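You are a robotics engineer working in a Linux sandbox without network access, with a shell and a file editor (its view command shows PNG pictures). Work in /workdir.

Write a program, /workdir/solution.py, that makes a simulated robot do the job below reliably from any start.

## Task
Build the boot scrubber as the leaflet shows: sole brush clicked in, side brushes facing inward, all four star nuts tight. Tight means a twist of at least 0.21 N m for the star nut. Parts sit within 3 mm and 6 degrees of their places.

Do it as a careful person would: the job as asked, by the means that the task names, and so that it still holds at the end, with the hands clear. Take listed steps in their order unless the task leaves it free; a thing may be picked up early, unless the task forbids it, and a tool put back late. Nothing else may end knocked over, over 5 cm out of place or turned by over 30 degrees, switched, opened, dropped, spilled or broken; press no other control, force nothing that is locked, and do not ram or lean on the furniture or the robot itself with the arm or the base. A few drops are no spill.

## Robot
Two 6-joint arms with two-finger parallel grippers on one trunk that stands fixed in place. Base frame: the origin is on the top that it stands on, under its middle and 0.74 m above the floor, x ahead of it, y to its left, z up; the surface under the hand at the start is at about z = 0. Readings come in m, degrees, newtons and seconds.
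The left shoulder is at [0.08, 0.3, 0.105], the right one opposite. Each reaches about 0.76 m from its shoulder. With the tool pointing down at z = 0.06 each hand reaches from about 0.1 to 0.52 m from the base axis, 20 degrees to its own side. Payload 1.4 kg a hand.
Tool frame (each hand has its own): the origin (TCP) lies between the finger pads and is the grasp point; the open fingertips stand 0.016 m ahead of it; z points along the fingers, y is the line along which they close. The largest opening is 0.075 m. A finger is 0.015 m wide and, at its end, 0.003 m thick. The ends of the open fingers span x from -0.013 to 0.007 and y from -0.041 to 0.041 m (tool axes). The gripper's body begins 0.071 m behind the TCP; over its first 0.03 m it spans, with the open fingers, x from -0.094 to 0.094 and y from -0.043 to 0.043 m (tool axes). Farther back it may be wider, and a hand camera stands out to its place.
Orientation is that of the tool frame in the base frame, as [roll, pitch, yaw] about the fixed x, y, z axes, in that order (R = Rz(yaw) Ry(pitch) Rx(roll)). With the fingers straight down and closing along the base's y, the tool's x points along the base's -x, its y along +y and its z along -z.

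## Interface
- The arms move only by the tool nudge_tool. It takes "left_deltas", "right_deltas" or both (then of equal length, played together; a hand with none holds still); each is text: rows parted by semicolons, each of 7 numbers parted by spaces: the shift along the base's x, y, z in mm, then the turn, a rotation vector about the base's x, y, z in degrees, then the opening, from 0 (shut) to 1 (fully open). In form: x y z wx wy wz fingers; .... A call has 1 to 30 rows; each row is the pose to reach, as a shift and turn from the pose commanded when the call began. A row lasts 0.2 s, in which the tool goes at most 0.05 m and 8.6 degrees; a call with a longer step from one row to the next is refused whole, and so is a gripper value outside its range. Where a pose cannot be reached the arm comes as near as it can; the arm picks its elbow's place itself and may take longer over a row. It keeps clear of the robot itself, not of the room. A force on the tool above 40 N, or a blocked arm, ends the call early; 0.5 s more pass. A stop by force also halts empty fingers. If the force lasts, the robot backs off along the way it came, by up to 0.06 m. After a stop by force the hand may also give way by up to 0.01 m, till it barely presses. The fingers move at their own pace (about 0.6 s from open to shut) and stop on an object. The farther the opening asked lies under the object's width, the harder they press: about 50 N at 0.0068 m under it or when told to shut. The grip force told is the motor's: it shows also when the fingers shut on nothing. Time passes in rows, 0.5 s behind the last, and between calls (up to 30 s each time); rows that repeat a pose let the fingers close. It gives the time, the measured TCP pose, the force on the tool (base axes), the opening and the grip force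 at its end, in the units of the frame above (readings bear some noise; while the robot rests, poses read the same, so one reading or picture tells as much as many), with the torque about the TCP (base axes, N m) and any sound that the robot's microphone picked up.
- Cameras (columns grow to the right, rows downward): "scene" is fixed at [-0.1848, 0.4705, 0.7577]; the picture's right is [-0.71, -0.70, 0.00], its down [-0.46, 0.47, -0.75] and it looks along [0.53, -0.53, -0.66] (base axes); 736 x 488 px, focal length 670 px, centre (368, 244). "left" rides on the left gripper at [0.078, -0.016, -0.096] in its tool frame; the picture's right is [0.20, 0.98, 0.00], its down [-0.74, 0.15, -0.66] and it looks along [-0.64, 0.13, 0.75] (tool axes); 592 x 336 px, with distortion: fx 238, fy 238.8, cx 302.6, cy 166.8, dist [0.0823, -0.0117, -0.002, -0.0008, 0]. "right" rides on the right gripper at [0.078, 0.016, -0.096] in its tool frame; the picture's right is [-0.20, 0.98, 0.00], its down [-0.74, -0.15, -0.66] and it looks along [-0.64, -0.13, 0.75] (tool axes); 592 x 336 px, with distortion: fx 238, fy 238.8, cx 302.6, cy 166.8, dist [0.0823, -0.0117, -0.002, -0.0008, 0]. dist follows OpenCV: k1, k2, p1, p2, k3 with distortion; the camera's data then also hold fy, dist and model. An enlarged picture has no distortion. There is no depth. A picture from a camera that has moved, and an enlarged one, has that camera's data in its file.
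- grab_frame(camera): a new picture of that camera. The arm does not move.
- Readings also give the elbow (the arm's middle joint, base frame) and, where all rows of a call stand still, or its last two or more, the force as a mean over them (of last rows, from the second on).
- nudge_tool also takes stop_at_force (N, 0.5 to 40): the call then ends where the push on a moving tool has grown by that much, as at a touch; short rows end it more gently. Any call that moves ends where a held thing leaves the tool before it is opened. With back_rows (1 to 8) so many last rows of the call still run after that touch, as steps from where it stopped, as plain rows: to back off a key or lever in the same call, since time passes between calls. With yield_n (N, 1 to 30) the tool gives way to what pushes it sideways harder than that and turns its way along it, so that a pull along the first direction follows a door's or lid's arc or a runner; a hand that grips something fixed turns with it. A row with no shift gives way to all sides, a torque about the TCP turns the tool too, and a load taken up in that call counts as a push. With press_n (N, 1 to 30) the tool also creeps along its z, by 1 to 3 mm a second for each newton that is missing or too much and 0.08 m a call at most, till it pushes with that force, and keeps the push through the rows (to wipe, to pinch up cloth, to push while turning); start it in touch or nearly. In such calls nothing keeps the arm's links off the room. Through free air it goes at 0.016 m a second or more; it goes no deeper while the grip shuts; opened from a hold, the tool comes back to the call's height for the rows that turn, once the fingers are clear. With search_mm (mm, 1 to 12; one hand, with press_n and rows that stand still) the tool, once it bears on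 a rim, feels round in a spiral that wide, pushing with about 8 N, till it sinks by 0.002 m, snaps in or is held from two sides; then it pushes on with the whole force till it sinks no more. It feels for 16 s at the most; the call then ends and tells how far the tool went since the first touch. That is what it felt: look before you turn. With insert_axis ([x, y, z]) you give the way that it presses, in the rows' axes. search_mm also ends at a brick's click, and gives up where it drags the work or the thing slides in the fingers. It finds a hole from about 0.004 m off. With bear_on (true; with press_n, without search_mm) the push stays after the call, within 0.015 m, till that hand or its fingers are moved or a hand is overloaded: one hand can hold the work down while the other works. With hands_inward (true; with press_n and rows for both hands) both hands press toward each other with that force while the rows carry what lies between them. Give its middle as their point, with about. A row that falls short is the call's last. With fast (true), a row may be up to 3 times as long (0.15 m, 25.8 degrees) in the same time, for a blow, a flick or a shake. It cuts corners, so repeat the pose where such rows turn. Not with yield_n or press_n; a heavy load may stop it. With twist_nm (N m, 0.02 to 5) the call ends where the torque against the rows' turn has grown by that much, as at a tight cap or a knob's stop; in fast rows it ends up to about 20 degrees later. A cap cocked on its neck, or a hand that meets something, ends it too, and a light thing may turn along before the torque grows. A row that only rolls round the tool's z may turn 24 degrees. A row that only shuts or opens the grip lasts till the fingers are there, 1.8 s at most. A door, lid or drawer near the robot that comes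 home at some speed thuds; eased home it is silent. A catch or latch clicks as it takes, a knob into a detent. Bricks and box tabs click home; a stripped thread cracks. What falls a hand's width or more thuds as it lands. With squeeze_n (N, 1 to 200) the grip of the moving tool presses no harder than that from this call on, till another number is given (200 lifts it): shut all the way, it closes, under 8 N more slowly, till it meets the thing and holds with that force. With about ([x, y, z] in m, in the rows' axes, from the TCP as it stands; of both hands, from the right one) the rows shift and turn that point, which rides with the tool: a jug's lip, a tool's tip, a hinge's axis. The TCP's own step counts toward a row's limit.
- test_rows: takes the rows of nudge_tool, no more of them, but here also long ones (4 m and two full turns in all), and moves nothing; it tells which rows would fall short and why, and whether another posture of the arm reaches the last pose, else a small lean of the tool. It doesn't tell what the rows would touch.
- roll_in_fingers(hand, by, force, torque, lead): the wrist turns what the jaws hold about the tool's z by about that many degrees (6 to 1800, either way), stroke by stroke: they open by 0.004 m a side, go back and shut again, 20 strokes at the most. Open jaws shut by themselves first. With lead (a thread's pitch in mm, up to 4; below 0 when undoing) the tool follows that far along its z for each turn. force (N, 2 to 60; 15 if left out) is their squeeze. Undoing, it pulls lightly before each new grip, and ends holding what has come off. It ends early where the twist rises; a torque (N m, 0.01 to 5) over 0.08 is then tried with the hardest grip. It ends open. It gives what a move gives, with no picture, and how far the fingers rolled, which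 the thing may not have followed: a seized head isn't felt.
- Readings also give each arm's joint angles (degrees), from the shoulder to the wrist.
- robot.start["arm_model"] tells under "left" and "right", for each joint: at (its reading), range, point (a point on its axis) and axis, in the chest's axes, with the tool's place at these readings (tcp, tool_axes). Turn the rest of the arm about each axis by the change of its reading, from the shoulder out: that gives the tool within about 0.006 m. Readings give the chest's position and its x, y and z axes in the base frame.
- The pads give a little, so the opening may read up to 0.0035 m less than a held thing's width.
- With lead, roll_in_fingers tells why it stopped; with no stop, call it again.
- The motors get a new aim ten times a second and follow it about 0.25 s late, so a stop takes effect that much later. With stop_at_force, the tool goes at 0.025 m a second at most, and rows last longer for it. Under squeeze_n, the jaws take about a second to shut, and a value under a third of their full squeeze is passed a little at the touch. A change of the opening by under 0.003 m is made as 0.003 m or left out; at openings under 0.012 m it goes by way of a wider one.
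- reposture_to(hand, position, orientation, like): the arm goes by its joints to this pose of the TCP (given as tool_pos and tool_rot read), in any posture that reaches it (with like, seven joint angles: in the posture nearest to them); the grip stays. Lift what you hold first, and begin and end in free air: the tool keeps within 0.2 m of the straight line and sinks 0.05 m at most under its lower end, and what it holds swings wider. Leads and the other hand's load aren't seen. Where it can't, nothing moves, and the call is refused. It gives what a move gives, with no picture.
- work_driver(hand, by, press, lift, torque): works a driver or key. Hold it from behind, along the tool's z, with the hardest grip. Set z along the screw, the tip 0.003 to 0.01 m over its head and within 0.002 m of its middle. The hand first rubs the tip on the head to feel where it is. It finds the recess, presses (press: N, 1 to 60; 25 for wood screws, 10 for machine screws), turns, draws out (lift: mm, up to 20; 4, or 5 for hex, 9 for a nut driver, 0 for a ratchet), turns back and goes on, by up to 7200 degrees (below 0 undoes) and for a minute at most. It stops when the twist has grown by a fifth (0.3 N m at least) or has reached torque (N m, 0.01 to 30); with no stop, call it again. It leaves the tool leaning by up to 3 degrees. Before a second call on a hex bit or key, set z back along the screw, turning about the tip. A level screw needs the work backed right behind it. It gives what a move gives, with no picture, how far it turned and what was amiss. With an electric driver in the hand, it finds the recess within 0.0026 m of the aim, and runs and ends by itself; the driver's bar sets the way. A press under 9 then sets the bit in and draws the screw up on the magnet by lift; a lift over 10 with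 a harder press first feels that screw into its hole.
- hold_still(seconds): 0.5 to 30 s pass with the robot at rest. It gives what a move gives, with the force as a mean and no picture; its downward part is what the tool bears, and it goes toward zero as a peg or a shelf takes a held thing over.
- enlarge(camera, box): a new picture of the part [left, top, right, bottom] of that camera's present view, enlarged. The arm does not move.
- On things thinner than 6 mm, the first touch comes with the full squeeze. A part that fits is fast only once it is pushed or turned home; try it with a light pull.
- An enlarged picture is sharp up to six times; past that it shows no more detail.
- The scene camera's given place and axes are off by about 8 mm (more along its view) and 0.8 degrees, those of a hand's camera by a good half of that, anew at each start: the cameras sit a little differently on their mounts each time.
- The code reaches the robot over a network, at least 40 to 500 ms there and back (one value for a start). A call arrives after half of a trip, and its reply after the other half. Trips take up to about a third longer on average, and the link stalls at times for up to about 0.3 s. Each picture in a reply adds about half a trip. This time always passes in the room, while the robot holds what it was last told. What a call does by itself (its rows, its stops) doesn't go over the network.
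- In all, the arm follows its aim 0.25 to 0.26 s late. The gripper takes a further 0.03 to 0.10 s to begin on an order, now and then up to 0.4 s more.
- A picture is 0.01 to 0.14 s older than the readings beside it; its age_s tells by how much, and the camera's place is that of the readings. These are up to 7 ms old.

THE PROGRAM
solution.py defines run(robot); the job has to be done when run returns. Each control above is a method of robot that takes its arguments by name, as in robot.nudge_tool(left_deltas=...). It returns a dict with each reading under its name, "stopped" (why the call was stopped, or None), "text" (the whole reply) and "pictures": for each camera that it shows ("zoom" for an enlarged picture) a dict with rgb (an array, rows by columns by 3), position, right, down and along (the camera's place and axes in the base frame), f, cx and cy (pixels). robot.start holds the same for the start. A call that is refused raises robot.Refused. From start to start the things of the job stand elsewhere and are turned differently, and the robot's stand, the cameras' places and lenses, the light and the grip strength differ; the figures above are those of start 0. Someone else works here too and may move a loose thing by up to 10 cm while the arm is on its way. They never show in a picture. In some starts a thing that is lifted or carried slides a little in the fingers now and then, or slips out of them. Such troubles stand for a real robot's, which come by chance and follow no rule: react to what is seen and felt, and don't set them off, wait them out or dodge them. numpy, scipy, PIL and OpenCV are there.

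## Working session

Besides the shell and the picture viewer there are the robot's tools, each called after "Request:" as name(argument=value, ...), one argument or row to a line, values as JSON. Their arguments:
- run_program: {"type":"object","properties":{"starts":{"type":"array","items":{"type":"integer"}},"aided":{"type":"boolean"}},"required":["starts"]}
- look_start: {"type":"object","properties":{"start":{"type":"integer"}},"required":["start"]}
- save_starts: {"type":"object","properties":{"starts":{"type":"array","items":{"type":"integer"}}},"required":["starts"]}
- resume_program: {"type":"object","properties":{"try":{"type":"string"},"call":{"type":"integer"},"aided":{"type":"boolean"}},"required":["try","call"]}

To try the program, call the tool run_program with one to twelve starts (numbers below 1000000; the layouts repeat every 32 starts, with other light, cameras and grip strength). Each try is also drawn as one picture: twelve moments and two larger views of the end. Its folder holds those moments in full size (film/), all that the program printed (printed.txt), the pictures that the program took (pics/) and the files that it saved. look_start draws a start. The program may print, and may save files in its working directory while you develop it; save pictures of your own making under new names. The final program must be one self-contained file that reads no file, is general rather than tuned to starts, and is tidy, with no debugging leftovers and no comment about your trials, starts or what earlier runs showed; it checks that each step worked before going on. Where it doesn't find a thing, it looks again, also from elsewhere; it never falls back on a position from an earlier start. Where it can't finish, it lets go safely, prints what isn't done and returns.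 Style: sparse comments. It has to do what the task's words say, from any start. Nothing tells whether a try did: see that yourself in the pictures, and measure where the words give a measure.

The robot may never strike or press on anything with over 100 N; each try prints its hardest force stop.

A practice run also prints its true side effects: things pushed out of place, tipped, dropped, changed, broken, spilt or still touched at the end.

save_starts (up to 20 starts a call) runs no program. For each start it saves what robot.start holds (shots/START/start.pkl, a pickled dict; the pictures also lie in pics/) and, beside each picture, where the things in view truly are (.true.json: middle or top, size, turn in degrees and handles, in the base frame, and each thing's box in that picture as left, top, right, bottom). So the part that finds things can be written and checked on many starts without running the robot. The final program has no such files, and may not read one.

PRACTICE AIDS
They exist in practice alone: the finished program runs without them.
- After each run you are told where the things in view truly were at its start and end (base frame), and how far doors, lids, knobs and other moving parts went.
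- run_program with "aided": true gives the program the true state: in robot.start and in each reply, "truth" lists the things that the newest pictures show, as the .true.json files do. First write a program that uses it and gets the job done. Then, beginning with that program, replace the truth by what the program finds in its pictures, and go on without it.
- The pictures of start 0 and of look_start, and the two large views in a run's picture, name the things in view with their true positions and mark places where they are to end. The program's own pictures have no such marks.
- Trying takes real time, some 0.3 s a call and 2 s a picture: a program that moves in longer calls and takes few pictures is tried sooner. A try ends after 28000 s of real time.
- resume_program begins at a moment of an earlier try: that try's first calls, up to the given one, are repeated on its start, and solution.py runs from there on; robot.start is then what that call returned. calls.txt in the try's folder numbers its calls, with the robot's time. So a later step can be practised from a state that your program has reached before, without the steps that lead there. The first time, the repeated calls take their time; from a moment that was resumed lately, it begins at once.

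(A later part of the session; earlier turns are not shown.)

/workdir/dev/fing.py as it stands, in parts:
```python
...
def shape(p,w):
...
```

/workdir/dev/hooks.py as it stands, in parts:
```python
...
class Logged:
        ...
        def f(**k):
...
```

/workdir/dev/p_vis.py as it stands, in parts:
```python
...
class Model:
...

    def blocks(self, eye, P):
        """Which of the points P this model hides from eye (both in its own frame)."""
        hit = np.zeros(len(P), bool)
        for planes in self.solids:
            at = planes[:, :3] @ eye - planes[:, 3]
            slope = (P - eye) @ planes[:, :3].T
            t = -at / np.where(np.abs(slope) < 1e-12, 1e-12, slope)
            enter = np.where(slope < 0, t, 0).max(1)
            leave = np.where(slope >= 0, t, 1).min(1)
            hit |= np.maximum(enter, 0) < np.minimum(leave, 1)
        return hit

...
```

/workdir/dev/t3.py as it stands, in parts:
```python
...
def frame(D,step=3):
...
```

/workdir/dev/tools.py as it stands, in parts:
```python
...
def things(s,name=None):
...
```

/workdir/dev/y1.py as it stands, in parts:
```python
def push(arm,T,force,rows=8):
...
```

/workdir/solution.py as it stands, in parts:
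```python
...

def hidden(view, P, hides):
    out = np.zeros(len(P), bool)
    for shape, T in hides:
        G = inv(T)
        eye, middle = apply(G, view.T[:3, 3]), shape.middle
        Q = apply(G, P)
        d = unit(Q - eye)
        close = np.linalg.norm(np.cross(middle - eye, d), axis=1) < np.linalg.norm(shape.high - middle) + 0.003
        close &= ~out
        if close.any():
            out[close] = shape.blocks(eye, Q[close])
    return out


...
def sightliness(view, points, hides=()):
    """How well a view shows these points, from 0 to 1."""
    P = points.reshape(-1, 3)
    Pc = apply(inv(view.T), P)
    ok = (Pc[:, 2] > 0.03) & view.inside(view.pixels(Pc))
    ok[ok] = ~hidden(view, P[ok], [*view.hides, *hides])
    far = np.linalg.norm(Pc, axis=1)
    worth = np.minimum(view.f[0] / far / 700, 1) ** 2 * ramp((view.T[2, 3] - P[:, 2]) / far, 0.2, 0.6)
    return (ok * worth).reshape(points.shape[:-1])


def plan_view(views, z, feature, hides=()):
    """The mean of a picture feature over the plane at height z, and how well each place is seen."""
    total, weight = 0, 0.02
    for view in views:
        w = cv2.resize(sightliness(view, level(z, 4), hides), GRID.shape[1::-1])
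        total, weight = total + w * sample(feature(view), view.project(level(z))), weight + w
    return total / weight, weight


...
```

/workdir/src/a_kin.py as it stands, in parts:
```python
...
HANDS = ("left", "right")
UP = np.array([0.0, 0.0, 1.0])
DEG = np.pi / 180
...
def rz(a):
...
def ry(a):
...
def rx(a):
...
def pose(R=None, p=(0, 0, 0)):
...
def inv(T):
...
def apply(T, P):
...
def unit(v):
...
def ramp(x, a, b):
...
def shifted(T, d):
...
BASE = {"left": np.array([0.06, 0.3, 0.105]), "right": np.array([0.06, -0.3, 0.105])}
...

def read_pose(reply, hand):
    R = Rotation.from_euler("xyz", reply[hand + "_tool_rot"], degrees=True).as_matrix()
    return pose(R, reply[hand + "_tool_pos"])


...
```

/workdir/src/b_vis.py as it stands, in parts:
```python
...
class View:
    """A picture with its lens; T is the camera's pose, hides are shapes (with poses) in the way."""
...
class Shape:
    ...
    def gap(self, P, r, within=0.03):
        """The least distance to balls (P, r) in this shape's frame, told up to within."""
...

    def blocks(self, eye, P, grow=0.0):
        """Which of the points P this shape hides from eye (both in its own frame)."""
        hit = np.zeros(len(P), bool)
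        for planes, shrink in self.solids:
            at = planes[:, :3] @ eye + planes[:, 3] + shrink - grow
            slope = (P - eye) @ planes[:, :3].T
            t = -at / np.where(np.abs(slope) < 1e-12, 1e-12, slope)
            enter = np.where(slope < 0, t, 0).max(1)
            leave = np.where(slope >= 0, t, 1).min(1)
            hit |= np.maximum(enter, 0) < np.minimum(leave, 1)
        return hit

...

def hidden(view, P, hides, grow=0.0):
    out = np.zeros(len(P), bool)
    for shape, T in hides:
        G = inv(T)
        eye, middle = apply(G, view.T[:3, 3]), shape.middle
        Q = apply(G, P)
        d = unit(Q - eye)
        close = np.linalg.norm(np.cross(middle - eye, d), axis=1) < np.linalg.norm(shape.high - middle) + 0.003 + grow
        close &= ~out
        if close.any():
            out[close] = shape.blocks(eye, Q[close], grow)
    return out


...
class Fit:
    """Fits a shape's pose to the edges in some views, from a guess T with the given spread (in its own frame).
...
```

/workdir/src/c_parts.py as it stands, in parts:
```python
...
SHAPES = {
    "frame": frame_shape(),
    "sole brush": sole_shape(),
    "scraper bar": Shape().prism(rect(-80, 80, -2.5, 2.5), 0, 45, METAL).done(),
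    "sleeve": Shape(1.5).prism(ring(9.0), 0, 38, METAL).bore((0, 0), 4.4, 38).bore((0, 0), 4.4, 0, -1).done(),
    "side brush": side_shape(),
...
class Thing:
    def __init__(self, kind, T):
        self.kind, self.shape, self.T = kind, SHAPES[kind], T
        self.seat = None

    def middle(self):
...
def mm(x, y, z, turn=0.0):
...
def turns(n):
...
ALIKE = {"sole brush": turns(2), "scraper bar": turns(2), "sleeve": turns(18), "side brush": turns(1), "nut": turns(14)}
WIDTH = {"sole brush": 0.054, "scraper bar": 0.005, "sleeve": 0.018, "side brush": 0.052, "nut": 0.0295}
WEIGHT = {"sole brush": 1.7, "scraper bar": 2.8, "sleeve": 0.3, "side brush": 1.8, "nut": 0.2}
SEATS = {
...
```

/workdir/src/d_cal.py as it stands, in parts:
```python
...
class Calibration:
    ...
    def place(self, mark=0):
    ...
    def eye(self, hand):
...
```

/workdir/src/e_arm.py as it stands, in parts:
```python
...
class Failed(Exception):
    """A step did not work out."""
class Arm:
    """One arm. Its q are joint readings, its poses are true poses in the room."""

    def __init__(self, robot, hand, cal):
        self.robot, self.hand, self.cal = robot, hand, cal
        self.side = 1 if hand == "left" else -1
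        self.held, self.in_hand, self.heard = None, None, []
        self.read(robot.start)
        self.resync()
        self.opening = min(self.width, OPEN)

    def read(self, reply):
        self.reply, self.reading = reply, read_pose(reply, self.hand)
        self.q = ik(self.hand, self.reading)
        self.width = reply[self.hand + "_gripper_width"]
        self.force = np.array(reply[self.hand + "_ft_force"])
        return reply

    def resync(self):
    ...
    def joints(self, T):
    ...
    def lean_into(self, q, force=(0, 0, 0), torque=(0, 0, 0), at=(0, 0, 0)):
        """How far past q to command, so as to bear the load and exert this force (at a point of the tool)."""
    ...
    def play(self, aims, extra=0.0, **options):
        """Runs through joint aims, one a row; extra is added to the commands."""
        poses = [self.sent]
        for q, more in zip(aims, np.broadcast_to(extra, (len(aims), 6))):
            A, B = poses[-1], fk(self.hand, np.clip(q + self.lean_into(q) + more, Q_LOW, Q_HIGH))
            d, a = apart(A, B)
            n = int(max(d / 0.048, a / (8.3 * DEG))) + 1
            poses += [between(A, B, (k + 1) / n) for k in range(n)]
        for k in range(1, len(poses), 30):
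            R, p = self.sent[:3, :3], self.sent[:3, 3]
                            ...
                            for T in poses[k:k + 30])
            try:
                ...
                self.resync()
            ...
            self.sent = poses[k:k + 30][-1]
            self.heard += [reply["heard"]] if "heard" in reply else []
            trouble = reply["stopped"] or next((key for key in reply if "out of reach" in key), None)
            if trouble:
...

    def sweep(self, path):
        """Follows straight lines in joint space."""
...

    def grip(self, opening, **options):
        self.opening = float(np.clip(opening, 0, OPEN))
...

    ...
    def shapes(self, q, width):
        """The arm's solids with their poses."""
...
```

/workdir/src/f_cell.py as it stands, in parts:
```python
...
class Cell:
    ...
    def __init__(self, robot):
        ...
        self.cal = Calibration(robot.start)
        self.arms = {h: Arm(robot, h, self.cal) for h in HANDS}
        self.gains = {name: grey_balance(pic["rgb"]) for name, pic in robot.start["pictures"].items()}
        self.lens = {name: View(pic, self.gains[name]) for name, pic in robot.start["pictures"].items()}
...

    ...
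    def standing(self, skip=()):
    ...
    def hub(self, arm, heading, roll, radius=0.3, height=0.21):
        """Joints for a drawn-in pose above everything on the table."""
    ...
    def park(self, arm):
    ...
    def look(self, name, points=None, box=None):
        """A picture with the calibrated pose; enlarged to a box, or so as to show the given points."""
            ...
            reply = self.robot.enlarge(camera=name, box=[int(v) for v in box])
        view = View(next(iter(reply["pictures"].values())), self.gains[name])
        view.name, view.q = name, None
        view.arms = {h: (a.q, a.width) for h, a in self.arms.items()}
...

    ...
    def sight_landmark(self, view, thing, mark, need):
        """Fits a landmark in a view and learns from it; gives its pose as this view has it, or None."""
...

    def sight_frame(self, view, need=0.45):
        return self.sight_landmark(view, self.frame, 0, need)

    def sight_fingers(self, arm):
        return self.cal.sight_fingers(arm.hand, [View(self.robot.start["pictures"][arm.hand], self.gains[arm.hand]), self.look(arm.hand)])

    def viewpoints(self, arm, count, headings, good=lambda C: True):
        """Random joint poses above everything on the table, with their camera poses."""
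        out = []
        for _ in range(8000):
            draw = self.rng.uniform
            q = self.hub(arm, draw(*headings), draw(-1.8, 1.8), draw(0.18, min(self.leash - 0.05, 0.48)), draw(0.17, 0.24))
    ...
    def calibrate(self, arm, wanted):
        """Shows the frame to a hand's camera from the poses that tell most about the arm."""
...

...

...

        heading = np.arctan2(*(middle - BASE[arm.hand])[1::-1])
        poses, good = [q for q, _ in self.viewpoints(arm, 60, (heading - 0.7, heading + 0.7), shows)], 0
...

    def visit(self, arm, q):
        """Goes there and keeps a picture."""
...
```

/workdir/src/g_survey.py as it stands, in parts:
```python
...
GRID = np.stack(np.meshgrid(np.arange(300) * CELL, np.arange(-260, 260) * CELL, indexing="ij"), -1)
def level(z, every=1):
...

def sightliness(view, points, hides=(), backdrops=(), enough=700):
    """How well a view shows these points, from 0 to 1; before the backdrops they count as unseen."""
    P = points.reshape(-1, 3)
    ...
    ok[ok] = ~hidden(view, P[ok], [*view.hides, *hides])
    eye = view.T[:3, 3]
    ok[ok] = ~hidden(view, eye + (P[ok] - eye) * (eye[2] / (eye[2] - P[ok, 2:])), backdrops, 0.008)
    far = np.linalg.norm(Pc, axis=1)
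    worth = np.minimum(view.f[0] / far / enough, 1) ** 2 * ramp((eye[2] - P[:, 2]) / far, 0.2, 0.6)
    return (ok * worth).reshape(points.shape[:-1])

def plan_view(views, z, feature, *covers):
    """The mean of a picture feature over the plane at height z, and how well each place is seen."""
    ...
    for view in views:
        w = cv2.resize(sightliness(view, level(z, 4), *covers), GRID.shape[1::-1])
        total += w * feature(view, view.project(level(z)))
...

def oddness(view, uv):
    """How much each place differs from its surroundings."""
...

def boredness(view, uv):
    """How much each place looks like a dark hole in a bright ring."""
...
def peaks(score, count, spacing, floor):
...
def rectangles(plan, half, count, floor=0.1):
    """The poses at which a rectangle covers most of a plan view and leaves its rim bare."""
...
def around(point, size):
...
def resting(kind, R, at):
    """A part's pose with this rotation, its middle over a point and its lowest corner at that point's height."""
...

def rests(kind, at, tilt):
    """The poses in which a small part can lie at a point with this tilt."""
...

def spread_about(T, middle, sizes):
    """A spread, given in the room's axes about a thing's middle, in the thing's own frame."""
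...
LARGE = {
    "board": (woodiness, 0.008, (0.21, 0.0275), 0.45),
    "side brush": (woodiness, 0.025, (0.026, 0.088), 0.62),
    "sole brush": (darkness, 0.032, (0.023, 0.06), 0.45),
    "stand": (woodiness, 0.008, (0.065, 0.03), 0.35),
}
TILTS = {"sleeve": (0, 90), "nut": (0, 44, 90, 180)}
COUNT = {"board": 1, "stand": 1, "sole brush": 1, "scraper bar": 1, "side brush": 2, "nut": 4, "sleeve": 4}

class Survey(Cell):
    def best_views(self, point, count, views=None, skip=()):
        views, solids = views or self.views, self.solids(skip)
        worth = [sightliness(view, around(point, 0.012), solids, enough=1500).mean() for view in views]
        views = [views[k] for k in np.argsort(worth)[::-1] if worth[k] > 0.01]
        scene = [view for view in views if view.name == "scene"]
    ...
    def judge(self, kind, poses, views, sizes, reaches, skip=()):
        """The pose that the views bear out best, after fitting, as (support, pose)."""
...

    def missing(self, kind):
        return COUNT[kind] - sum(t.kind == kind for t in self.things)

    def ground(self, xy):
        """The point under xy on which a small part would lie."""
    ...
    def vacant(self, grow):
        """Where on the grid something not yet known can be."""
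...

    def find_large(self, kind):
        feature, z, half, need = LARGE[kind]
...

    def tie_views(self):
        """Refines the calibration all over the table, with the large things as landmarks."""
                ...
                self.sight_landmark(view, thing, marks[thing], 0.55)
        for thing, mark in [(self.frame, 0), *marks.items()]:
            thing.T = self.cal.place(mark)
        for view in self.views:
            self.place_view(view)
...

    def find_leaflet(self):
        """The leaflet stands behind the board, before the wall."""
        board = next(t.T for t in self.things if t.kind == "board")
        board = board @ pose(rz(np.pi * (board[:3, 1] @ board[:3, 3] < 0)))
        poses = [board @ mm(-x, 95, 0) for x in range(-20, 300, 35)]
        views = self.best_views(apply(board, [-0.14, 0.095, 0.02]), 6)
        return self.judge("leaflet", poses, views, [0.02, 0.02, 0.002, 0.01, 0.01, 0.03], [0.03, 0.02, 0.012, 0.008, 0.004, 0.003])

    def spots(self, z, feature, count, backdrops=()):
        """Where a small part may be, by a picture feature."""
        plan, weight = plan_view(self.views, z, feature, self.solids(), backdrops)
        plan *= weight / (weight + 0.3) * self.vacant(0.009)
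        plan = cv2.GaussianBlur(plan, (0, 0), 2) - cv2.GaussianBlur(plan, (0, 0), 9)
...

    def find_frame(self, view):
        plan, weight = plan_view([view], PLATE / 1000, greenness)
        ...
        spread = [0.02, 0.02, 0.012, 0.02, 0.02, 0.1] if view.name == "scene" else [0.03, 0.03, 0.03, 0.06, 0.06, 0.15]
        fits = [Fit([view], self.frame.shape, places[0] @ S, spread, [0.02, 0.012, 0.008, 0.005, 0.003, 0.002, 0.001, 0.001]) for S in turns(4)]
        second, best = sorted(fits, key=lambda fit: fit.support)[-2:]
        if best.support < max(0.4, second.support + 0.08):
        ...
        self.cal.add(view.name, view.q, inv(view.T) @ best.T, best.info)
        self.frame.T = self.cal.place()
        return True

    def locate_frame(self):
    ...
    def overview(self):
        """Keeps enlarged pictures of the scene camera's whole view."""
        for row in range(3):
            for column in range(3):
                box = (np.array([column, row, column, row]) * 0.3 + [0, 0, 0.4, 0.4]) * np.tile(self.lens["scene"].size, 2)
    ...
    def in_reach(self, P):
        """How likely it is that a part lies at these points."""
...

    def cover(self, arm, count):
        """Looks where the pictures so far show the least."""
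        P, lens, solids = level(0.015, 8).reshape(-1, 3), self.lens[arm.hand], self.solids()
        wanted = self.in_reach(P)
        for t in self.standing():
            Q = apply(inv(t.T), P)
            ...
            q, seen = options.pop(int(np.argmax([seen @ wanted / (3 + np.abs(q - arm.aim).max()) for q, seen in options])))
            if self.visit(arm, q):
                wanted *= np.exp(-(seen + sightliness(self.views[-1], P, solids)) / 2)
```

```bash
cd /workdir && cp -r src /tmp/src_before_job && python3 - <<'E'
p='src/g_survey.py';s=open(p).read()
a=s.index("def oddness(");b=s.index("def boredness(")
open('dev/oddness.txt','w').write(s[a:b]);s=s[:a]+s[b:]
s=s.replace("def sightliness(view, points, hides=(), backdrops=(), enough=700):","def sightliness(view, points, hides=(), enough=700):")
s=s.replace("from 0 to 1; before the backdrops they count as unseen.","from 0 to 1.")
s=s.replace('''    eye = view.T[:3, 3]
    ok[ok] = ~hidden(view, eye + (P[ok] - eye) * (eye[2] / (eye[2] - P[ok, 2:])), backdrops, 0.008)
''','').replace("ramp((eye[2] - P[:, 2]) / far","ramp((view.T[2, 3] - P[:, 2]) / far")
s=s.replace("feature, *covers):","feature, hides=()):").replace("level(z, 4), *covers)","level(z, 4), hides)")
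a=s.index("    def spots(");b=s.index("    def find_frame(")
s=s[:a]+'''    def spots(self, z, feature, blur):
        """Where a small part may be, by a picture feature."""
        plan, weight = plan_view(self.views, z, feature, self.solids())
        plan *= weight / (weight + 0.3) * self.vacant(0.004 * blur)
        plan = cv2.GaussianBlur(plan, (0, 0), blur) - cv2.GaussianBlur(plan, (0, 0), 9)
        return [self.ground(GRID[at]) for at in peaks(plan, 9, 0.02, 0.07)]

    def judge_small(self, kind, poses, views=None):
        views = views or self.best_views(apply(poses[0], SHAPES[kind].middle), 4)
        return self.judge(kind, poses, views, [0.007, 0.007, 0.002, 0.04, 0.04, 0.25], [0.009, 0.006, 0.003, 0.002, 0.001])

    def find_small(self, kind, plain):
        """Takes what plainly stands upright, then has a close look at the other likely places."""
        spots = self.spots(0.012, darkness, 2) if kind == "nut" else self.spots(0.04, boredness, 2)
        found = [self.judge_small(kind, rests(kind, at, [0])) for at in spots]
        self.adopt(kind, found, plain)
        if not self.missing(kind):
            return
        if kind == "nut":
            found = [self.judge_small(kind, rests(kind, at, TILTS[kind])) for at, f in zip(spots, found) if 0.25 < f[0] <= plain]
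        else:
            for at in self.spots(0.009, boredness, 1):
                found.append(self.judge_small(kind, [resting(kind, rz(a) @ ry(np.pi / 2), at + 0.019 * rz(a)[:, 0])
                                                     for a in np.arange(12) * np.pi / 6]))
        found = [f for f in found if f[0] > 0.45 and not self.taken(Thing(kind, f[1]))]
        for _, T in sorted(found, key=lambda f: -f[0])[:self.missing(kind) + 2]:
            if self.missing(kind) and not self.taken(Thing(kind, T)):
                middle = apply(T, SHAPES[kind].middle)
                views = self.close_looks(middle, 0.04)
                self.adopt(kind, [self.judge_small(kind, [T] + rests(kind, self.ground(middle[:2]), TILTS[kind]), views)], 0.55)

    def close_looks(self, point, size, skip=()):
        """Enlarged pictures of a spot, from the sides that show it best."""
        options, views, solids = [], [], self.solids(skip)
        for arm in self.arms.values():
            lens, heading = self.lens[arm.hand], bearing(arm.hand, point)
            for q, lens.T in self.viewpoints(arm, 40, (heading - 0.8, heading + 0.8)):
                lens.hides = arm.shapes(q, arm.width)[:3]
                options.append((sightliness(lens, around(point, size / 2), solids, 2000).mean(), unit(lens.T[:3, 3] - point), arm, q))
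        while options and len(views) < 3:
            worth, side, arm, q = options.pop(int(np.argmax([option[0] for option in options])))
            if worth < 0.003:
                break
            if self.visit(arm, q):
                views.append(self.look(arm.hand, around(point, size)))
                options = [(w * min(np.linalg.norm(s - side), 0.7), s, *rest) for w, s, *rest in options]
        return views

'''+s[b:]
a=s.index("def rests(");b=s.index("def spread_about(")
s=s[:a]+'''def rests(kind, at, tilts):
    """The poses in which a small part can lie at a point."""
    spins = (0, 17, 34) if kind == "nut" else (0,)
    return [resting(kind, rz(yaw * DEG) @ ry(-tilt * DEG), at) for tilt in tilts
            for yaw in (range(0, 360 if kind == "nut" else 180, 30) if tilt % 180 else spins)]


'''+s[b:]
a=s.index("    def find_large(");b=s.index("    def tie_views(")
s=s[:a]+'''    def judge_large(self, kind, poses, skip=()):
        views = self.best_views(apply(poses[0], SHAPES[kind].middle), 5, skip)
        return self.judge(kind, poses, views, [0.012, 0.012, 0.002, 0.01, 0.01, 0.06], [0.015, 0.01, 0.006, 0.003, 0.002, 0.001], skip)

    def find_large(self, kind):
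        feature, z, half, need = LARGE[kind]
        plan, weight = plan_view(self.views, z, feature, self.solids())
        model = "stand and bar" if kind == "stand" and self.missing("scraper bar") else kind
        self.adopt(kind, [self.judge_large(model, [T @ S for S in turns(2 if kind == "side brush" else 1)])
                          for T in rectangles(plan ** 3 * ramp(weight, 0, 0.2) * self.vacant(0), half, 8, 0.12)], need)

    def find_bar(self):
        for stand in self.all_of("stand"):
            self.adopt("scraper bar", [self.judge_large("scraper bar", [stand.T @ mm(0, 0, 8.5)])], 0.3)

    def taken(self, new):
        return any(t.shape.gap(apply(inv(t.T), new.middle()[None]), np.zeros(1)) < 0.005 for t in self.standing() if t.kind != "board")

    def adopt(self, kind, found, need):
        for support, T in sorted(found, key=lambda f: -f[0]):
            if support > need and self.missing(kind) and not self.taken(Thing(kind, T)):
                self.things.append(Thing(kind, T))

'''+s[b:]
s=s.replace('''    def best_views(self, point, count, views=None, skip=()):
        views, solids = views or self.views, self.solids(skip)
        worth = [sightliness(view, around(point, 0.012), solids, enough=1500).mean() for view in views]
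        views = [views[k] for''','''    def best_views(self, point, count, skip=()):
        solids = self.solids(skip)
        worth = [sightliness(view, around(point, 0.012), solids, 1500).mean() for view in self.views]
        views = [self.views[k] for''')
s=s.replace('''    def missing(self, kind):
        return COUNT[kind] - sum(t.kind == kind for t in self.things)
''','''    def all_of(self, kind):
        return [t for t in self.things if t.kind == kind]

    def missing(self, kind):
        return COUNT[kind] - len(self.all_of(kind))
''')
s=s.replace('''        for thing, mark in [(self.frame, 0), *marks.items()]:
            thing.T = self.cal.place(mark)
''','''        for thing, mark in [(self.frame, 0), *marks.items()]:
            thing.T = self.cal.place(mark)
''')
a=s.index("    def find_leaflet(");b=s.index("    def spots(")
s=s[:a]+'''    def find_leaflet(self):
        """The leaflet stands behind the board, before the wall."""
        for board in self.all_of("board"):
            B = board.T @ pose(rz(np.pi * (board.T[:3, 1] @ board.T[:3, 3] < 0)))
            views = self.best_views(apply(B, [-0.14, 0.095, 0.02]), 6)
            support, T = self.judge("leaflet", [B @ mm(-x, 95, 0) for x in range(-20, 300, 35)], views,
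                                    [0.02, 0.02, 0.002, 0.01, 0.01, 0.03], [0.03, 0.02, 0.012, 0.008, 0.004, 0.003])
            if support > 0.45:
                self.things += [Thing("leaflet", T), Thing("wall", T @ mm(0, 196, 0))]
                self.leash = 1.0

'''+s[b:]
s=s.replace('''        fits = [Fit([view], self.frame.shape, places[0] @ S, spread, [0.02, 0.012, 0.008, 0.005, 0.003, 0.002, 0.001, 0.001]) for S in turns(4)]
''','''        fits = [Fit([view], self.frame.shape, places[0] @ S, spread, [0.02, 0.012, 0.008, 0.005, 0.003, 0.002, 0.001, 0.001],
                    [(t.shape, places[0] @ S @ t.place) for t in self.things if t.seat is not None]) for S in turns(4)]
''').replace('''        self.frame.T = self.cal.place()
        return True''','''        self.place_frame()
        return True''')
s=s.replace("    def cover(self, arm, count):","    def cover(self, arm, count, near=None):")
s=s.replace('''        wanted = self.in_reach(P)
        for t in self.standing():''','''        wanted = self.in_reach(P) if near is None else np.exp(-((P - near)[:, :2] ** 2).sum(1) / 0.14 ** 2)
        enough = wanted.sum() * 0.002
        for t in self.standing():''')
s=s.replace("            if self.visit(arm, q):\n                wanted *=","            if seen @ wanted > enough and self.visit(arm, q):\n                wanted *=")
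s+='''        self.park(arm)

    def find_parts(self, plain=0.64):
        for kind in COUNT:
            if self.missing(kind) and kind in TILTS:
                self.find_small(kind, plain)
            elif self.missing(kind):
                self.find_large(kind) if kind in LARGE else self.find_bar()

    def survey(self):
        """Calibrates the arms and finds everything; they stay drawn in till the wall is known."""
        for arm in self.arms.values():
            arm.sweep([self.hub(arm, arm.q[0], 0, 0.24, 0.22)])
            self.park(arm)
            self.sight_fingers(arm)
        self.locate_frame()
        for _ in range(4):
            for arm in self.arms.values():
                self.calibrate(arm, 3)
                self.cover(arm, 3)
            self.sight_frame(self.look("scene", around(self.frame.T[:3, 3], 0.17)))
            self.overview()
            self.things = []
            self.find_large("board")
            self.find_leaflet()
            if self.all_of("wall"):
                break
        else:
            raise Failed("the leaflet and the wall behind it aren't to be seen")
        for arm in self.arms.values():
            self.calibrate(arm, 4)
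            self.cover(arm, 4)
        for kind in list(LARGE)[1:]:
            self.find_large(kind)
        self.tie_views()
        self.find_parts()

    def survey_again(self, near=None):
        """Looks anew, round a point or everywhere, and forgets what no longer is where it was."""
        for arm in self.arms.values():
            self.park(arm)
        self.views = []
        self.overview()
        for arm in self.arms.values():
            self.cover(arm, 6 if near is None else 4, near)
        for thing in [t for t in self.standing() if t.kind in COUNT and t.seat is None]:
            views = self.best_views(thing.middle(), 3, [thing])
            if len(views) == 3 and self.judge(thing.kind, [thing.T], views, [0.004] * 3 + [0.03] * 3, [0.006, 0.003, 0.002, 0.001], [thing])[0] < 0.35:
                self.things.remove(thing)
        self.find_parts(1.0)
'''
s=s.replace('''COUNT = {"board": 1, "stand": 1, "sole brush": 1, "scraper bar": 1, "side brush": 2, "nut": 4, "sleeve": 4}''','''COUNT = {"board": 1, "side brush": 2, "sole brush": 1, "stand": 1, "scraper bar": 1, "nut": 4, "sleeve": 4}''')
s=s.replace('''        """Keeps enlarged pictures of the scene camera's whole view."""
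''','''        """Keeps enlarged pictures of the scene camera's whole view."""
        self.views = [view for view in self.views if view.name != "scene"]
''')
open(p,'w').write(s)

p='src/b_vis.py';s=open(p).read()
s=s.replace("def blocks(self, eye, P, grow=0.0):","def blocks(self, eye, P):").replace(" + shrink - grow"," + shrink").replace("def hidden(view, P, hides, grow=0.0):","def hidden(view, P, hides):").replace(" + 0.003 + grow"," + 0.003").replace("Q[close], grow)","Q[close])")
open(p,'w').write(s)

p='src/a_kin.py';s=open(p).read()
s=s.replace('''def read_pose(''','''def bearing(hand, point):
    return np.arctan2(*(point - BASE[hand])[1::-1])


def read_pose(''')
open(p,'w').write(s)

p='src/f_cell.py';s=open(p).read()
s=s.replace("heading = np.arctan2(*(middle - BASE[arm.hand])[1::-1])","heading = bearing(arm.hand, middle)")
s=s.replace('''    def sight_frame(self, view, need=0.45):
        return self.sight_landmark(view, self.frame, 0, need)
''','''    def sight_frame(self, view, need=0.45):
        seen = self.sight_landmark(view, self.frame, 0, need)
        self.place_frame()
        return seen

    def place_frame(self):
        self.frame.T = self.cal.place()
        for thing in self.things:
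            if thing.seat is not None:
                thing.T = self.frame.T @ thing.place
''')
s=s.replace('''        view = View(next(iter(reply["pictures"].values())), self.gains[name])
''','''        self.heard.append(reply.get("heard", ""))
        view = View(next(iter(reply["pictures"].values())), self.gains[name])
''')
s=s.replace('''        self.arms = {h: Arm(robot, h, self.cal) for h in HANDS}
''','''        self.heard = []
        self.arms = {h: Arm(robot, h, self.cal, self.heard) for h in HANDS}
''')
open(p,'w').write(s)

p='src/e_arm.py';s=open(p).read()
s=s.replace("def __init__(self, robot, hand, cal):\n        self.robot, self.hand, self.cal = robot, hand, cal","def __init__(self, robot, hand, cal, heard):\n        self.robot, self.hand, self.cal, self.heard = robot, hand, cal, heard")
s=s.replace("self.held, self.in_hand, self.heard = None, None, []","self.held, self.in_hand = None, None")
s=s.replace('''            self.heard += [reply["heard"]] if "heard" in reply else []
''','')
s=s.replace('''        self.force = np.array(reply[self.hand + "_ft_force"])
''','''        self.force = np.array(reply[self.hand + "_ft_force"])
        self.heard.append(reply.get("heard", ""))
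''')
s=s.replace('''    def grip(self, opening''','''    def push(self, T, force):
        """Bears down at T with this force."""
        q = self.joints(T)
        self.play([q] * 5, [self.lean_into(q, -UP * max(force - less, 0)) for less in (3, 1.5, 0, 0, 0)])

    def wiggle(self, T, first, last):
        """Feels round T in a level spiral."""
        turn = [r * rz(k * np.pi / 3)[:, 0] for k, r in enumerate(np.linspace(first, last, 18))]
        self.play([self.joints(shifted(T, d)) for d in [*turn, 0]])

    def grip(self, opening''')
open(p,'w').write(s)

p='src/c_parts.py';s=open(p).read()
s=s.replace("        self.seat = None\n","        self.seat, self.place = None, None\n")
a=s.index('WIDTH = {');b=s.index('WEIGHT = {')
s=s[:a]+'''FLIPS = {"sleeve": pose(rx(np.pi), [0, 0, 0.038]), "side brush": pose(rx(np.pi), [0, 0, 0.044])}
ROUND = ("sleeve", "nut")
'''+s[b:]
s+='''LIFTS = {"sleeve": (0, 0.015, 0.03), "nut": (0.008,)}
'''
open(p,'w').write(s)
E
grep -n "heard" runs/019_*/out.txt runs/016_start14/out.txt | head -5
```

```text
runs/016_start14/out.txt:38:59|121    ! heard snap
```

```bash
cd /workdir && ls -la src && sed -n 95,330p src/g_survey.py && tail -22 src/c_parts.py
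```

```text
total 96
drwxr-xr-x 2 agent agent  4096 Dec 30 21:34 .
drwxr-xr-x 9 agent agent  4096 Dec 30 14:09 ..
-rw-r--r-- 1 agent agent  4623 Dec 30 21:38 a_kin.py
-rw-r--r-- 1 agent agent 12910 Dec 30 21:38 b_vis.py
-rw-r--r-- 1 agent agent  7922 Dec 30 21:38 c_parts.py
-rw-r--r-- 1 agent agent  6113 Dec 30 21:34 d_cal.py
-rw-r--r-- 1 agent agent  7418 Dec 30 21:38 e_arm.py
-rw-r--r-- 1 agent agent 11717 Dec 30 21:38 f_cell.py
-rw-r--r-- 1 agent agent 18362 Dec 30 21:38 g_survey.py
-rw-r--r-- 1 agent agent  6834 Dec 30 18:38 h_job.py
    """A spread, given in the room's axes about a thing's middle, in the thing's own frame."""
    A = adjoint(inv(T) @ pose(None, apply(T, middle)))
    return A @ np.diag(np.square(sizes)) @ A.T


def footprint(thing, P, grow=0.0):
    """Which points lie in a thing's box, as seen from above."""
    turn = rz(np.arctan2(*thing.T[1::-1, np.abs(thing.T[2, :2]).argmin()]))
    corners, Q = (apply(thing.T, thing.shape.corners) @ turn)[:, :2], (P @ turn)[..., :2]
    return ((Q > corners.min(0) - grow) & (Q < corners.max(0) + grow)).all(-1)


LARGE = {
    "board": (woodiness, 0.008, (0.21, 0.0275), 0.45),
    "side brush": (woodiness, 0.025, (0.026, 0.088), 0.62),
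    "sole brush": (darkness, 0.032, (0.023, 0.06), 0.45),
    "stand": (woodiness, 0.008, (0.065, 0.03), 0.35),
}
TILTS = {"sleeve": (0, 90), "nut": (0, 44, 90, 180)}
COUNT = {"board": 1, "side brush": 2, "sole brush": 1, "stand": 1, "scraper bar": 1, "nut": 4, "sleeve": 4}


class Survey(Cell):
    def best_views(self, point, count, skip=()):
        solids = self.solids(skip)
        worth = [sightliness(view, around(point, 0.012), solids, 1500).mean() for view in self.views]
        views = [self.views[k] for k in np.argsort(worth)[::-1] if worth[k] > 0.01]
        scene = [view for view in views if view.name == "scene"]
        return [view for view in views if view not in scene[1:]][:count]

    def judge(self, kind, poses, views, sizes, reaches, skip=()):
        """The pose that the views bear out best, after fitting, as (support, pose)."""
        shape, hides, best = SHAPES[kind], self.solids(skip), (0.0, poses[0])
        for T in poses:
            fits = []
            for view in views:
                fits.append(Fit([view], shape, T, spread_about(T, shape.middle, sizes), reaches, hides))
                if len(fits) == 2 and np.mean([fit.support for fit in fits]) < best[0] - 0.15:
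                    break
            support = np.array([fit.support for fit in fits])
            if fits and np.sort(support)[len(fits) // 4:].mean() > best[0]:
                weights = [fit.support ** 4 * np.linalg.inv(fit.cov + np.eye(6) * 0.001 ** 2) for fit in fits]
                x = np.linalg.solve(sum(weights), sum(W @ fit.x for W, fit in zip(weights, fits)))
                best = np.sort(support)[len(fits) // 4:].mean(), T @ twist(x)
        return best

    def all_of(self, kind):
        return [t for t in self.things if t.kind == kind]

    def missing(self, kind):
        return COUNT[kind] - len(self.all_of(kind))

    def ground(self, xy):
        """The point under xy on which a small part would lie."""
        under = [t for t in self.standing() if t.kind in ("board", "frame") and footprint(t, np.r_[xy, 0], -0.002)]
        return np.r_[xy, {"board": 0.0085, "frame": PLATE / 1000}[under[0].kind] if under else 0]

    def vacant(self, grow):
        """Where on the grid something not yet known can be."""
        P = level(0)
        free = ramp(self.in_reach(P), 0, 0.1)
        for t in self.standing():
            free *= ~footprint(t, P, grow) | (t.kind in ("board", "frame") and grow > 0)
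        mounts = (np.abs(np.abs(GRID) - [0.06, 0.3]) < [0.048, 0.11]).all(2)
        return free * ~mounts * (np.linalg.norm(GRID, axis=2) > 0.055 + grow)

    def judge_large(self, kind, poses, skip=()):
        views = self.best_views(apply(poses[0], SHAPES[kind].middle), 5, skip)
        return self.judge(kind, poses, views, [0.012, 0.012, 0.002, 0.01, 0.01, 0.06], [0.015, 0.01, 0.006, 0.003, 0.002, 0.001], skip)

    def find_large(self, kind):
        feature, z, half, need = LARGE[kind]
        plan, weight = plan_view(self.views, z, feature, self.solids())
        model = "stand and bar" if kind == "stand" and self.missing("scraper bar") else kind
        self.adopt(kind, [self.judge_large(model, [T @ S for S in turns(2 if kind == "side brush" else 1)])
                          for T in rectangles(plan ** 3 * ramp(weight, 0, 0.2) * self.vacant(0), half, 8, 0.12)], need)

    def find_bar(self):
        for stand in self.all_of("stand"):
            self.adopt("scraper bar", [self.judge_large("scraper bar", [stand.T @ mm(0, 0, 8.5)])], 0.3)

    def taken(self, new):
        return any(t.shape.gap(apply(inv(t.T), new.middle()[None]), np.zeros(1)) < 0.005 for t in self.standing() if t.kind != "board")

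    def adopt(self, kind, found, need):
        for support, T in sorted(found, key=lambda f: -f[0]):
            if support > need and self.missing(kind) and not self.taken(Thing(kind, T)):
                self.things.append(Thing(kind, T))

    def tie_views(self):
        """Refines the calibration all over the table, with the large things as landmarks."""
        marks = {t: self.cal.new_landmark(t.T) for t in self.things if t.kind in LARGE}
        shown = [(sightliness(view, apply(t.T, t.shape.corners[::2]) + UP * 0.002, self.solids([t])).mean(), view, t)
                 for view in self.views for t in marks]
        for worth, view, thing in sorted(shown, key=lambda s: -s[0]):
            if worth > 0.15:
                self.place_view(view)
                self.sight_landmark(view, thing, marks[thing], 0.55)
        for thing, mark in [(self.frame, 0), *marks.items()]:
            thing.T = self.cal.place(mark)
        for view in self.views:
            self.place_view(view)
        self.cal.settle()

    def find_leaflet(self):
        """The leaflet stands behind the board, before the wall."""
        for board in self.all_of("board"):
            B = board.T @ pose(rz(np.pi * (board.T[:3, 1] @ board.T[:3, 3] < 0)))
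            views = self.best_views(apply(B, [-0.14, 0.095, 0.02]), 6)
            support, T = self.judge("leaflet", [B @ mm(-x, 95, 0) for x in range(-20, 300, 35)], views,
                                    [0.02, 0.02, 0.002, 0.01, 0.01, 0.03], [0.03, 0.02, 0.012, 0.008, 0.004, 0.003])
            if support > 0.45:
                self.things += [Thing("leaflet", T), Thing("wall", T @ mm(0, 196, 0))]
                self.leash = 1.0

    def spots(self, z, feature, blur):
        """Where a small part may be, by a picture feature."""
        plan, weight = plan_view(self.views, z, feature, self.solids())
        plan *= weight / (weight + 0.3) * self.vacant(0.004 * blur)
        plan = cv2.GaussianBlur(plan, (0, 0), blur) - cv2.GaussianBlur(plan, (0, 0), 9)
        return [self.ground(GRID[at]) for at in peaks(plan, 9, 0.02, 0.07)]

    def judge_small(self, kind, poses, views=None):
        views = views or self.best_views(apply(poses[0], SHAPES[kind].middle), 4)
        return self.judge(kind, poses, views, [0.007, 0.007, 0.002, 0.04, 0.04, 0.25], [0.009, 0.006, 0.003, 0.002, 0.001])

    def find_small(self, kind, plain):
        """Takes what plainly stands upright, then has a close look at the other likely places."""
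        spots = self.spots(0.012, darkness, 2) if kind == "nut" else self.spots(0.04, boredness, 2)
        found = [self.judge_small(kind, rests(kind, at, [0])) for at in spots]
        self.adopt(kind, found, plain)
        if not self.missing(kind):
            return
        if kind == "nut":
            found = [self.judge_small(kind, rests(kind, at, TILTS[kind])) for at, f in zip(spots, found) if 0.25 < f[0] <= plain]
        else:
            for at in self.spots(0.009, boredness, 1):
                found.append(self.judge_small(kind, [resting(kind, rz(a) @ ry(np.pi / 2), at + 0.019 * rz(a)[:, 0])
                                                     for a in np.arange(12) * np.pi / 6]))
        found = [f for f in found if f[0] > 0.45 and not self.taken(Thing(kind, f[1]))]
        for _, T in sorted(found, key=lambda f: -f[0])[:self.missing(kind) + 2]:
            if self.missing(kind) and not self.taken(Thing(kind, T)):
                middle = apply(T, SHAPES[kind].middle)
                views = self.close_looks(middle, 0.04)
                self.adopt(kind, [self.judge_small(kind, [T] + rests(kind, self.ground(middle[:2]), TILTS[kind]), views)], 0.55)

    def close_looks(self, point, size, skip=()):
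        """Enlarged pictures of a spot, from the sides that show it best."""
        options, views, solids = [], [], self.solids(skip)
        for arm in self.arms.values():
            lens, heading = self.lens[arm.hand], bearing(arm.hand, point)
            for q, lens.T in self.viewpoints(arm, 40, (heading - 0.8, heading + 0.8)):
                lens.hides = arm.shapes(q, arm.width)[:3]
                options.append((sightliness(lens, around(point, size / 2), solids, 2000).mean(), unit(lens.T[:3, 3] - point), arm, q))
        while options and len(views) < 3:
            worth, side, arm, q = options.pop(int(np.argmax([option[0] for option in options])))
            if worth < 0.003:
                break
            if self.visit(arm, q):
                views.append(self.look(arm.hand, around(point, size)))
                options = [(w * min(np.linalg.norm(s - side), 0.7), s, *rest) for w, s, *rest in options]
        return views

    def find_frame(self, view):
        plan, weight = plan_view([view], PLATE / 1000, greenness)
        places = rectangles(np.where(weight > 0.01, plan, 0.3), (0.122, 0.114), 1, 0.3)
        if not places:
            return False
        if view.name == "scene":
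            view = self.look("scene", around(places[0][:3, 3], 0.17))
        spread = [0.02, 0.02, 0.012, 0.02, 0.02, 0.1] if view.name == "scene" else [0.03, 0.03, 0.03, 0.06, 0.06, 0.15]
        fits = [Fit([view], self.frame.shape, places[0] @ S, spread, [0.02, 0.012, 0.008, 0.005, 0.003, 0.002, 0.001, 0.001],
                    [(t.shape, places[0] @ S @ t.place) for t in self.things if t.seat is not None]) for S in turns(4)]
        second, best = sorted(fits, key=lambda fit: fit.support)[-2:]
        if best.support < max(0.4, second.support + 0.08):
            return False
        self.cal.loosen(0.05, best.T)
        self.cal.add(view.name, view.q, inv(view.T) @ best.T, best.info)
        self.place_frame()
        return True

    def locate_frame(self):
        if self.find_frame(self.look("scene")):
            return
        for heading in (0.8, 0.3, 1.1, -0.1):
            for arm in self.arms.values():
                self.park(self.other(arm))
                if self.visit(arm, self.hub(arm, -arm.side * heading, 0, 0.24, 0.2)):
                    if self.find_frame(self.views[-1]) or self.find_frame(self.look("scene")):
                        return
        raise Failed("the frame isn't to be seen")

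    def overview(self):
        """Keeps enlarged pictures of the scene camera's whole view."""
        self.views = [view for view in self.views if view.name != "scene"]
        for row in range(3):
            for column in range(3):
                box = (np.array([column, row, column, row]) * 0.3 + [0, 0, 0.4, 0.4]) * np.tile(self.lens["scene"].size, 2)
                self.lens["scene"].T = self.cal.camera("scene")[0]
                uv = self.lens["scene"].project(level(0, 10)[self.in_reach(level(0, 10)) > 0.2])
                if ((uv > box[:2]) & (uv < box[2:])).all(1).sum() > 25:
                    self.views.append(self.look("scene", box=box))

    def in_reach(self, P):
        """How likely it is that a part lies at these points."""
        r = np.min([np.linalg.norm(P[..., :2] - BASE[h][:2], axis=-1) for h in HANDS], 0)
        return ramp(r, 0.82, 0.55) * ramp(r, 0.08, 0.12) * ramp(np.abs(P[..., 1]), 0.78, 0.55) * ramp(P[..., 0], 0, 0.12)

    def cover(self, arm, count, near=None):
        """Looks where the pictures so far show the least."""
        P, lens, solids = level(0.015, 8).reshape(-1, 3), self.lens[arm.hand], self.solids()
        wanted = self.in_reach(P) if near is None else np.exp(-((P - near)[:, :2] ** 2).sum(1) / 0.14 ** 2)
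        enough = wanted.sum() * 0.002
        for t in self.standing():
            Q = apply(inv(t.T), P)
            wanted *= (np.maximum(t.shape.low - Q, Q - t.shape.high)[:, :2].max(1) > 0) | (t.kind == "board")
        wanted *= np.exp(-sum(sightliness(view, P, solids) for view in self.views))
        options = []
        for q, lens.T in self.viewpoints(arm, 80, sorted(np.array([-1.4, 1.2]) * arm.side)):
            lens.hides = arm.shapes(q, arm.width)[:3]
            options.append((q, sightliness(lens, P)))
        for _ in range(min(count, len(options))):
            q, seen = options.pop(int(np.argmax([seen @ wanted / (3 + np.abs(q - arm.aim).max()) for q, seen in options])))
            if seen @ wanted > enough and self.visit(arm, q):
                wanted *= np.exp(-(seen + sightliness(self.views[-1], P, solids)) / 2)
        self.park(arm)

    def find_parts(self, plain=0.64):
        for kind in COUNT:
            if self.missing(kind) and kind in TILTS:
                self.find_small(kind, plain)
            elif self.missing(kind):
                self.find_large(kind) if kind in LARGE else self.find_bar()

    def survey(self):
        """Calibrates the arms and finds everything; they stay drawn in till the wall is known."""


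GRIPS = {
    "sole brush": grips(90, range(-20, 41, 10), 10, 3, 21),
    "scraper bar": grips(0, range(-20, 46, 10), 15, 17, 21),
    "sleeve": grips(0, range(-20, 51, 10), 20, 14),
    "side brush": sum((grips(a, range(-30, 41, 10), 10, 11) for a in (90, -90)), []),
    "nut": grips(0, (-20, -10, 0, 5, 10, 15, 20, 25, 30, 35, 40, 45), 10, 4, 1.5, 10),
}
ALIKE = {"sole brush": turns(2), "scraper bar": turns(2), "sleeve": turns(18), "side brush": turns(1), "nut": turns(14)}
FLIPS = {"sleeve": pose(rx(np.pi), [0, 0, 0.038]), "side brush": pose(rx(np.pi), [0, 0, 0.044])}
ROUND = ("sleeve", "nut")
WEIGHT = {"sole brush": 1.7, "scraper bar": 2.8, "sleeve": 0.3, "side brush": 1.8, "nut": 0.2}
SEATS = {
    "sole brush": [mm(0, MID_Y, PLATE)],
    "scraper bar": [mm(0, SLOT_Y, PLATE)],
    "sleeve": [mm(x, y, PLATE) for x, y in STUDS],
    "side brush": [mm(-82, MID_Y, PLATE + 38), mm(82, MID_Y, PLATE + 38, 180)],
    "nut": [mm(x, y, PLATE + 82) for x, y in STUDS],
}
ENTRY = {"sole brush": 0.0048, "scraper bar": 0.024, "sleeve": 0.1, "side brush": 0.062, "nut": 0.018}
LIFTS = {"sleeve": (0, 0.015, 0.03), "nut": (0.008,)}
```

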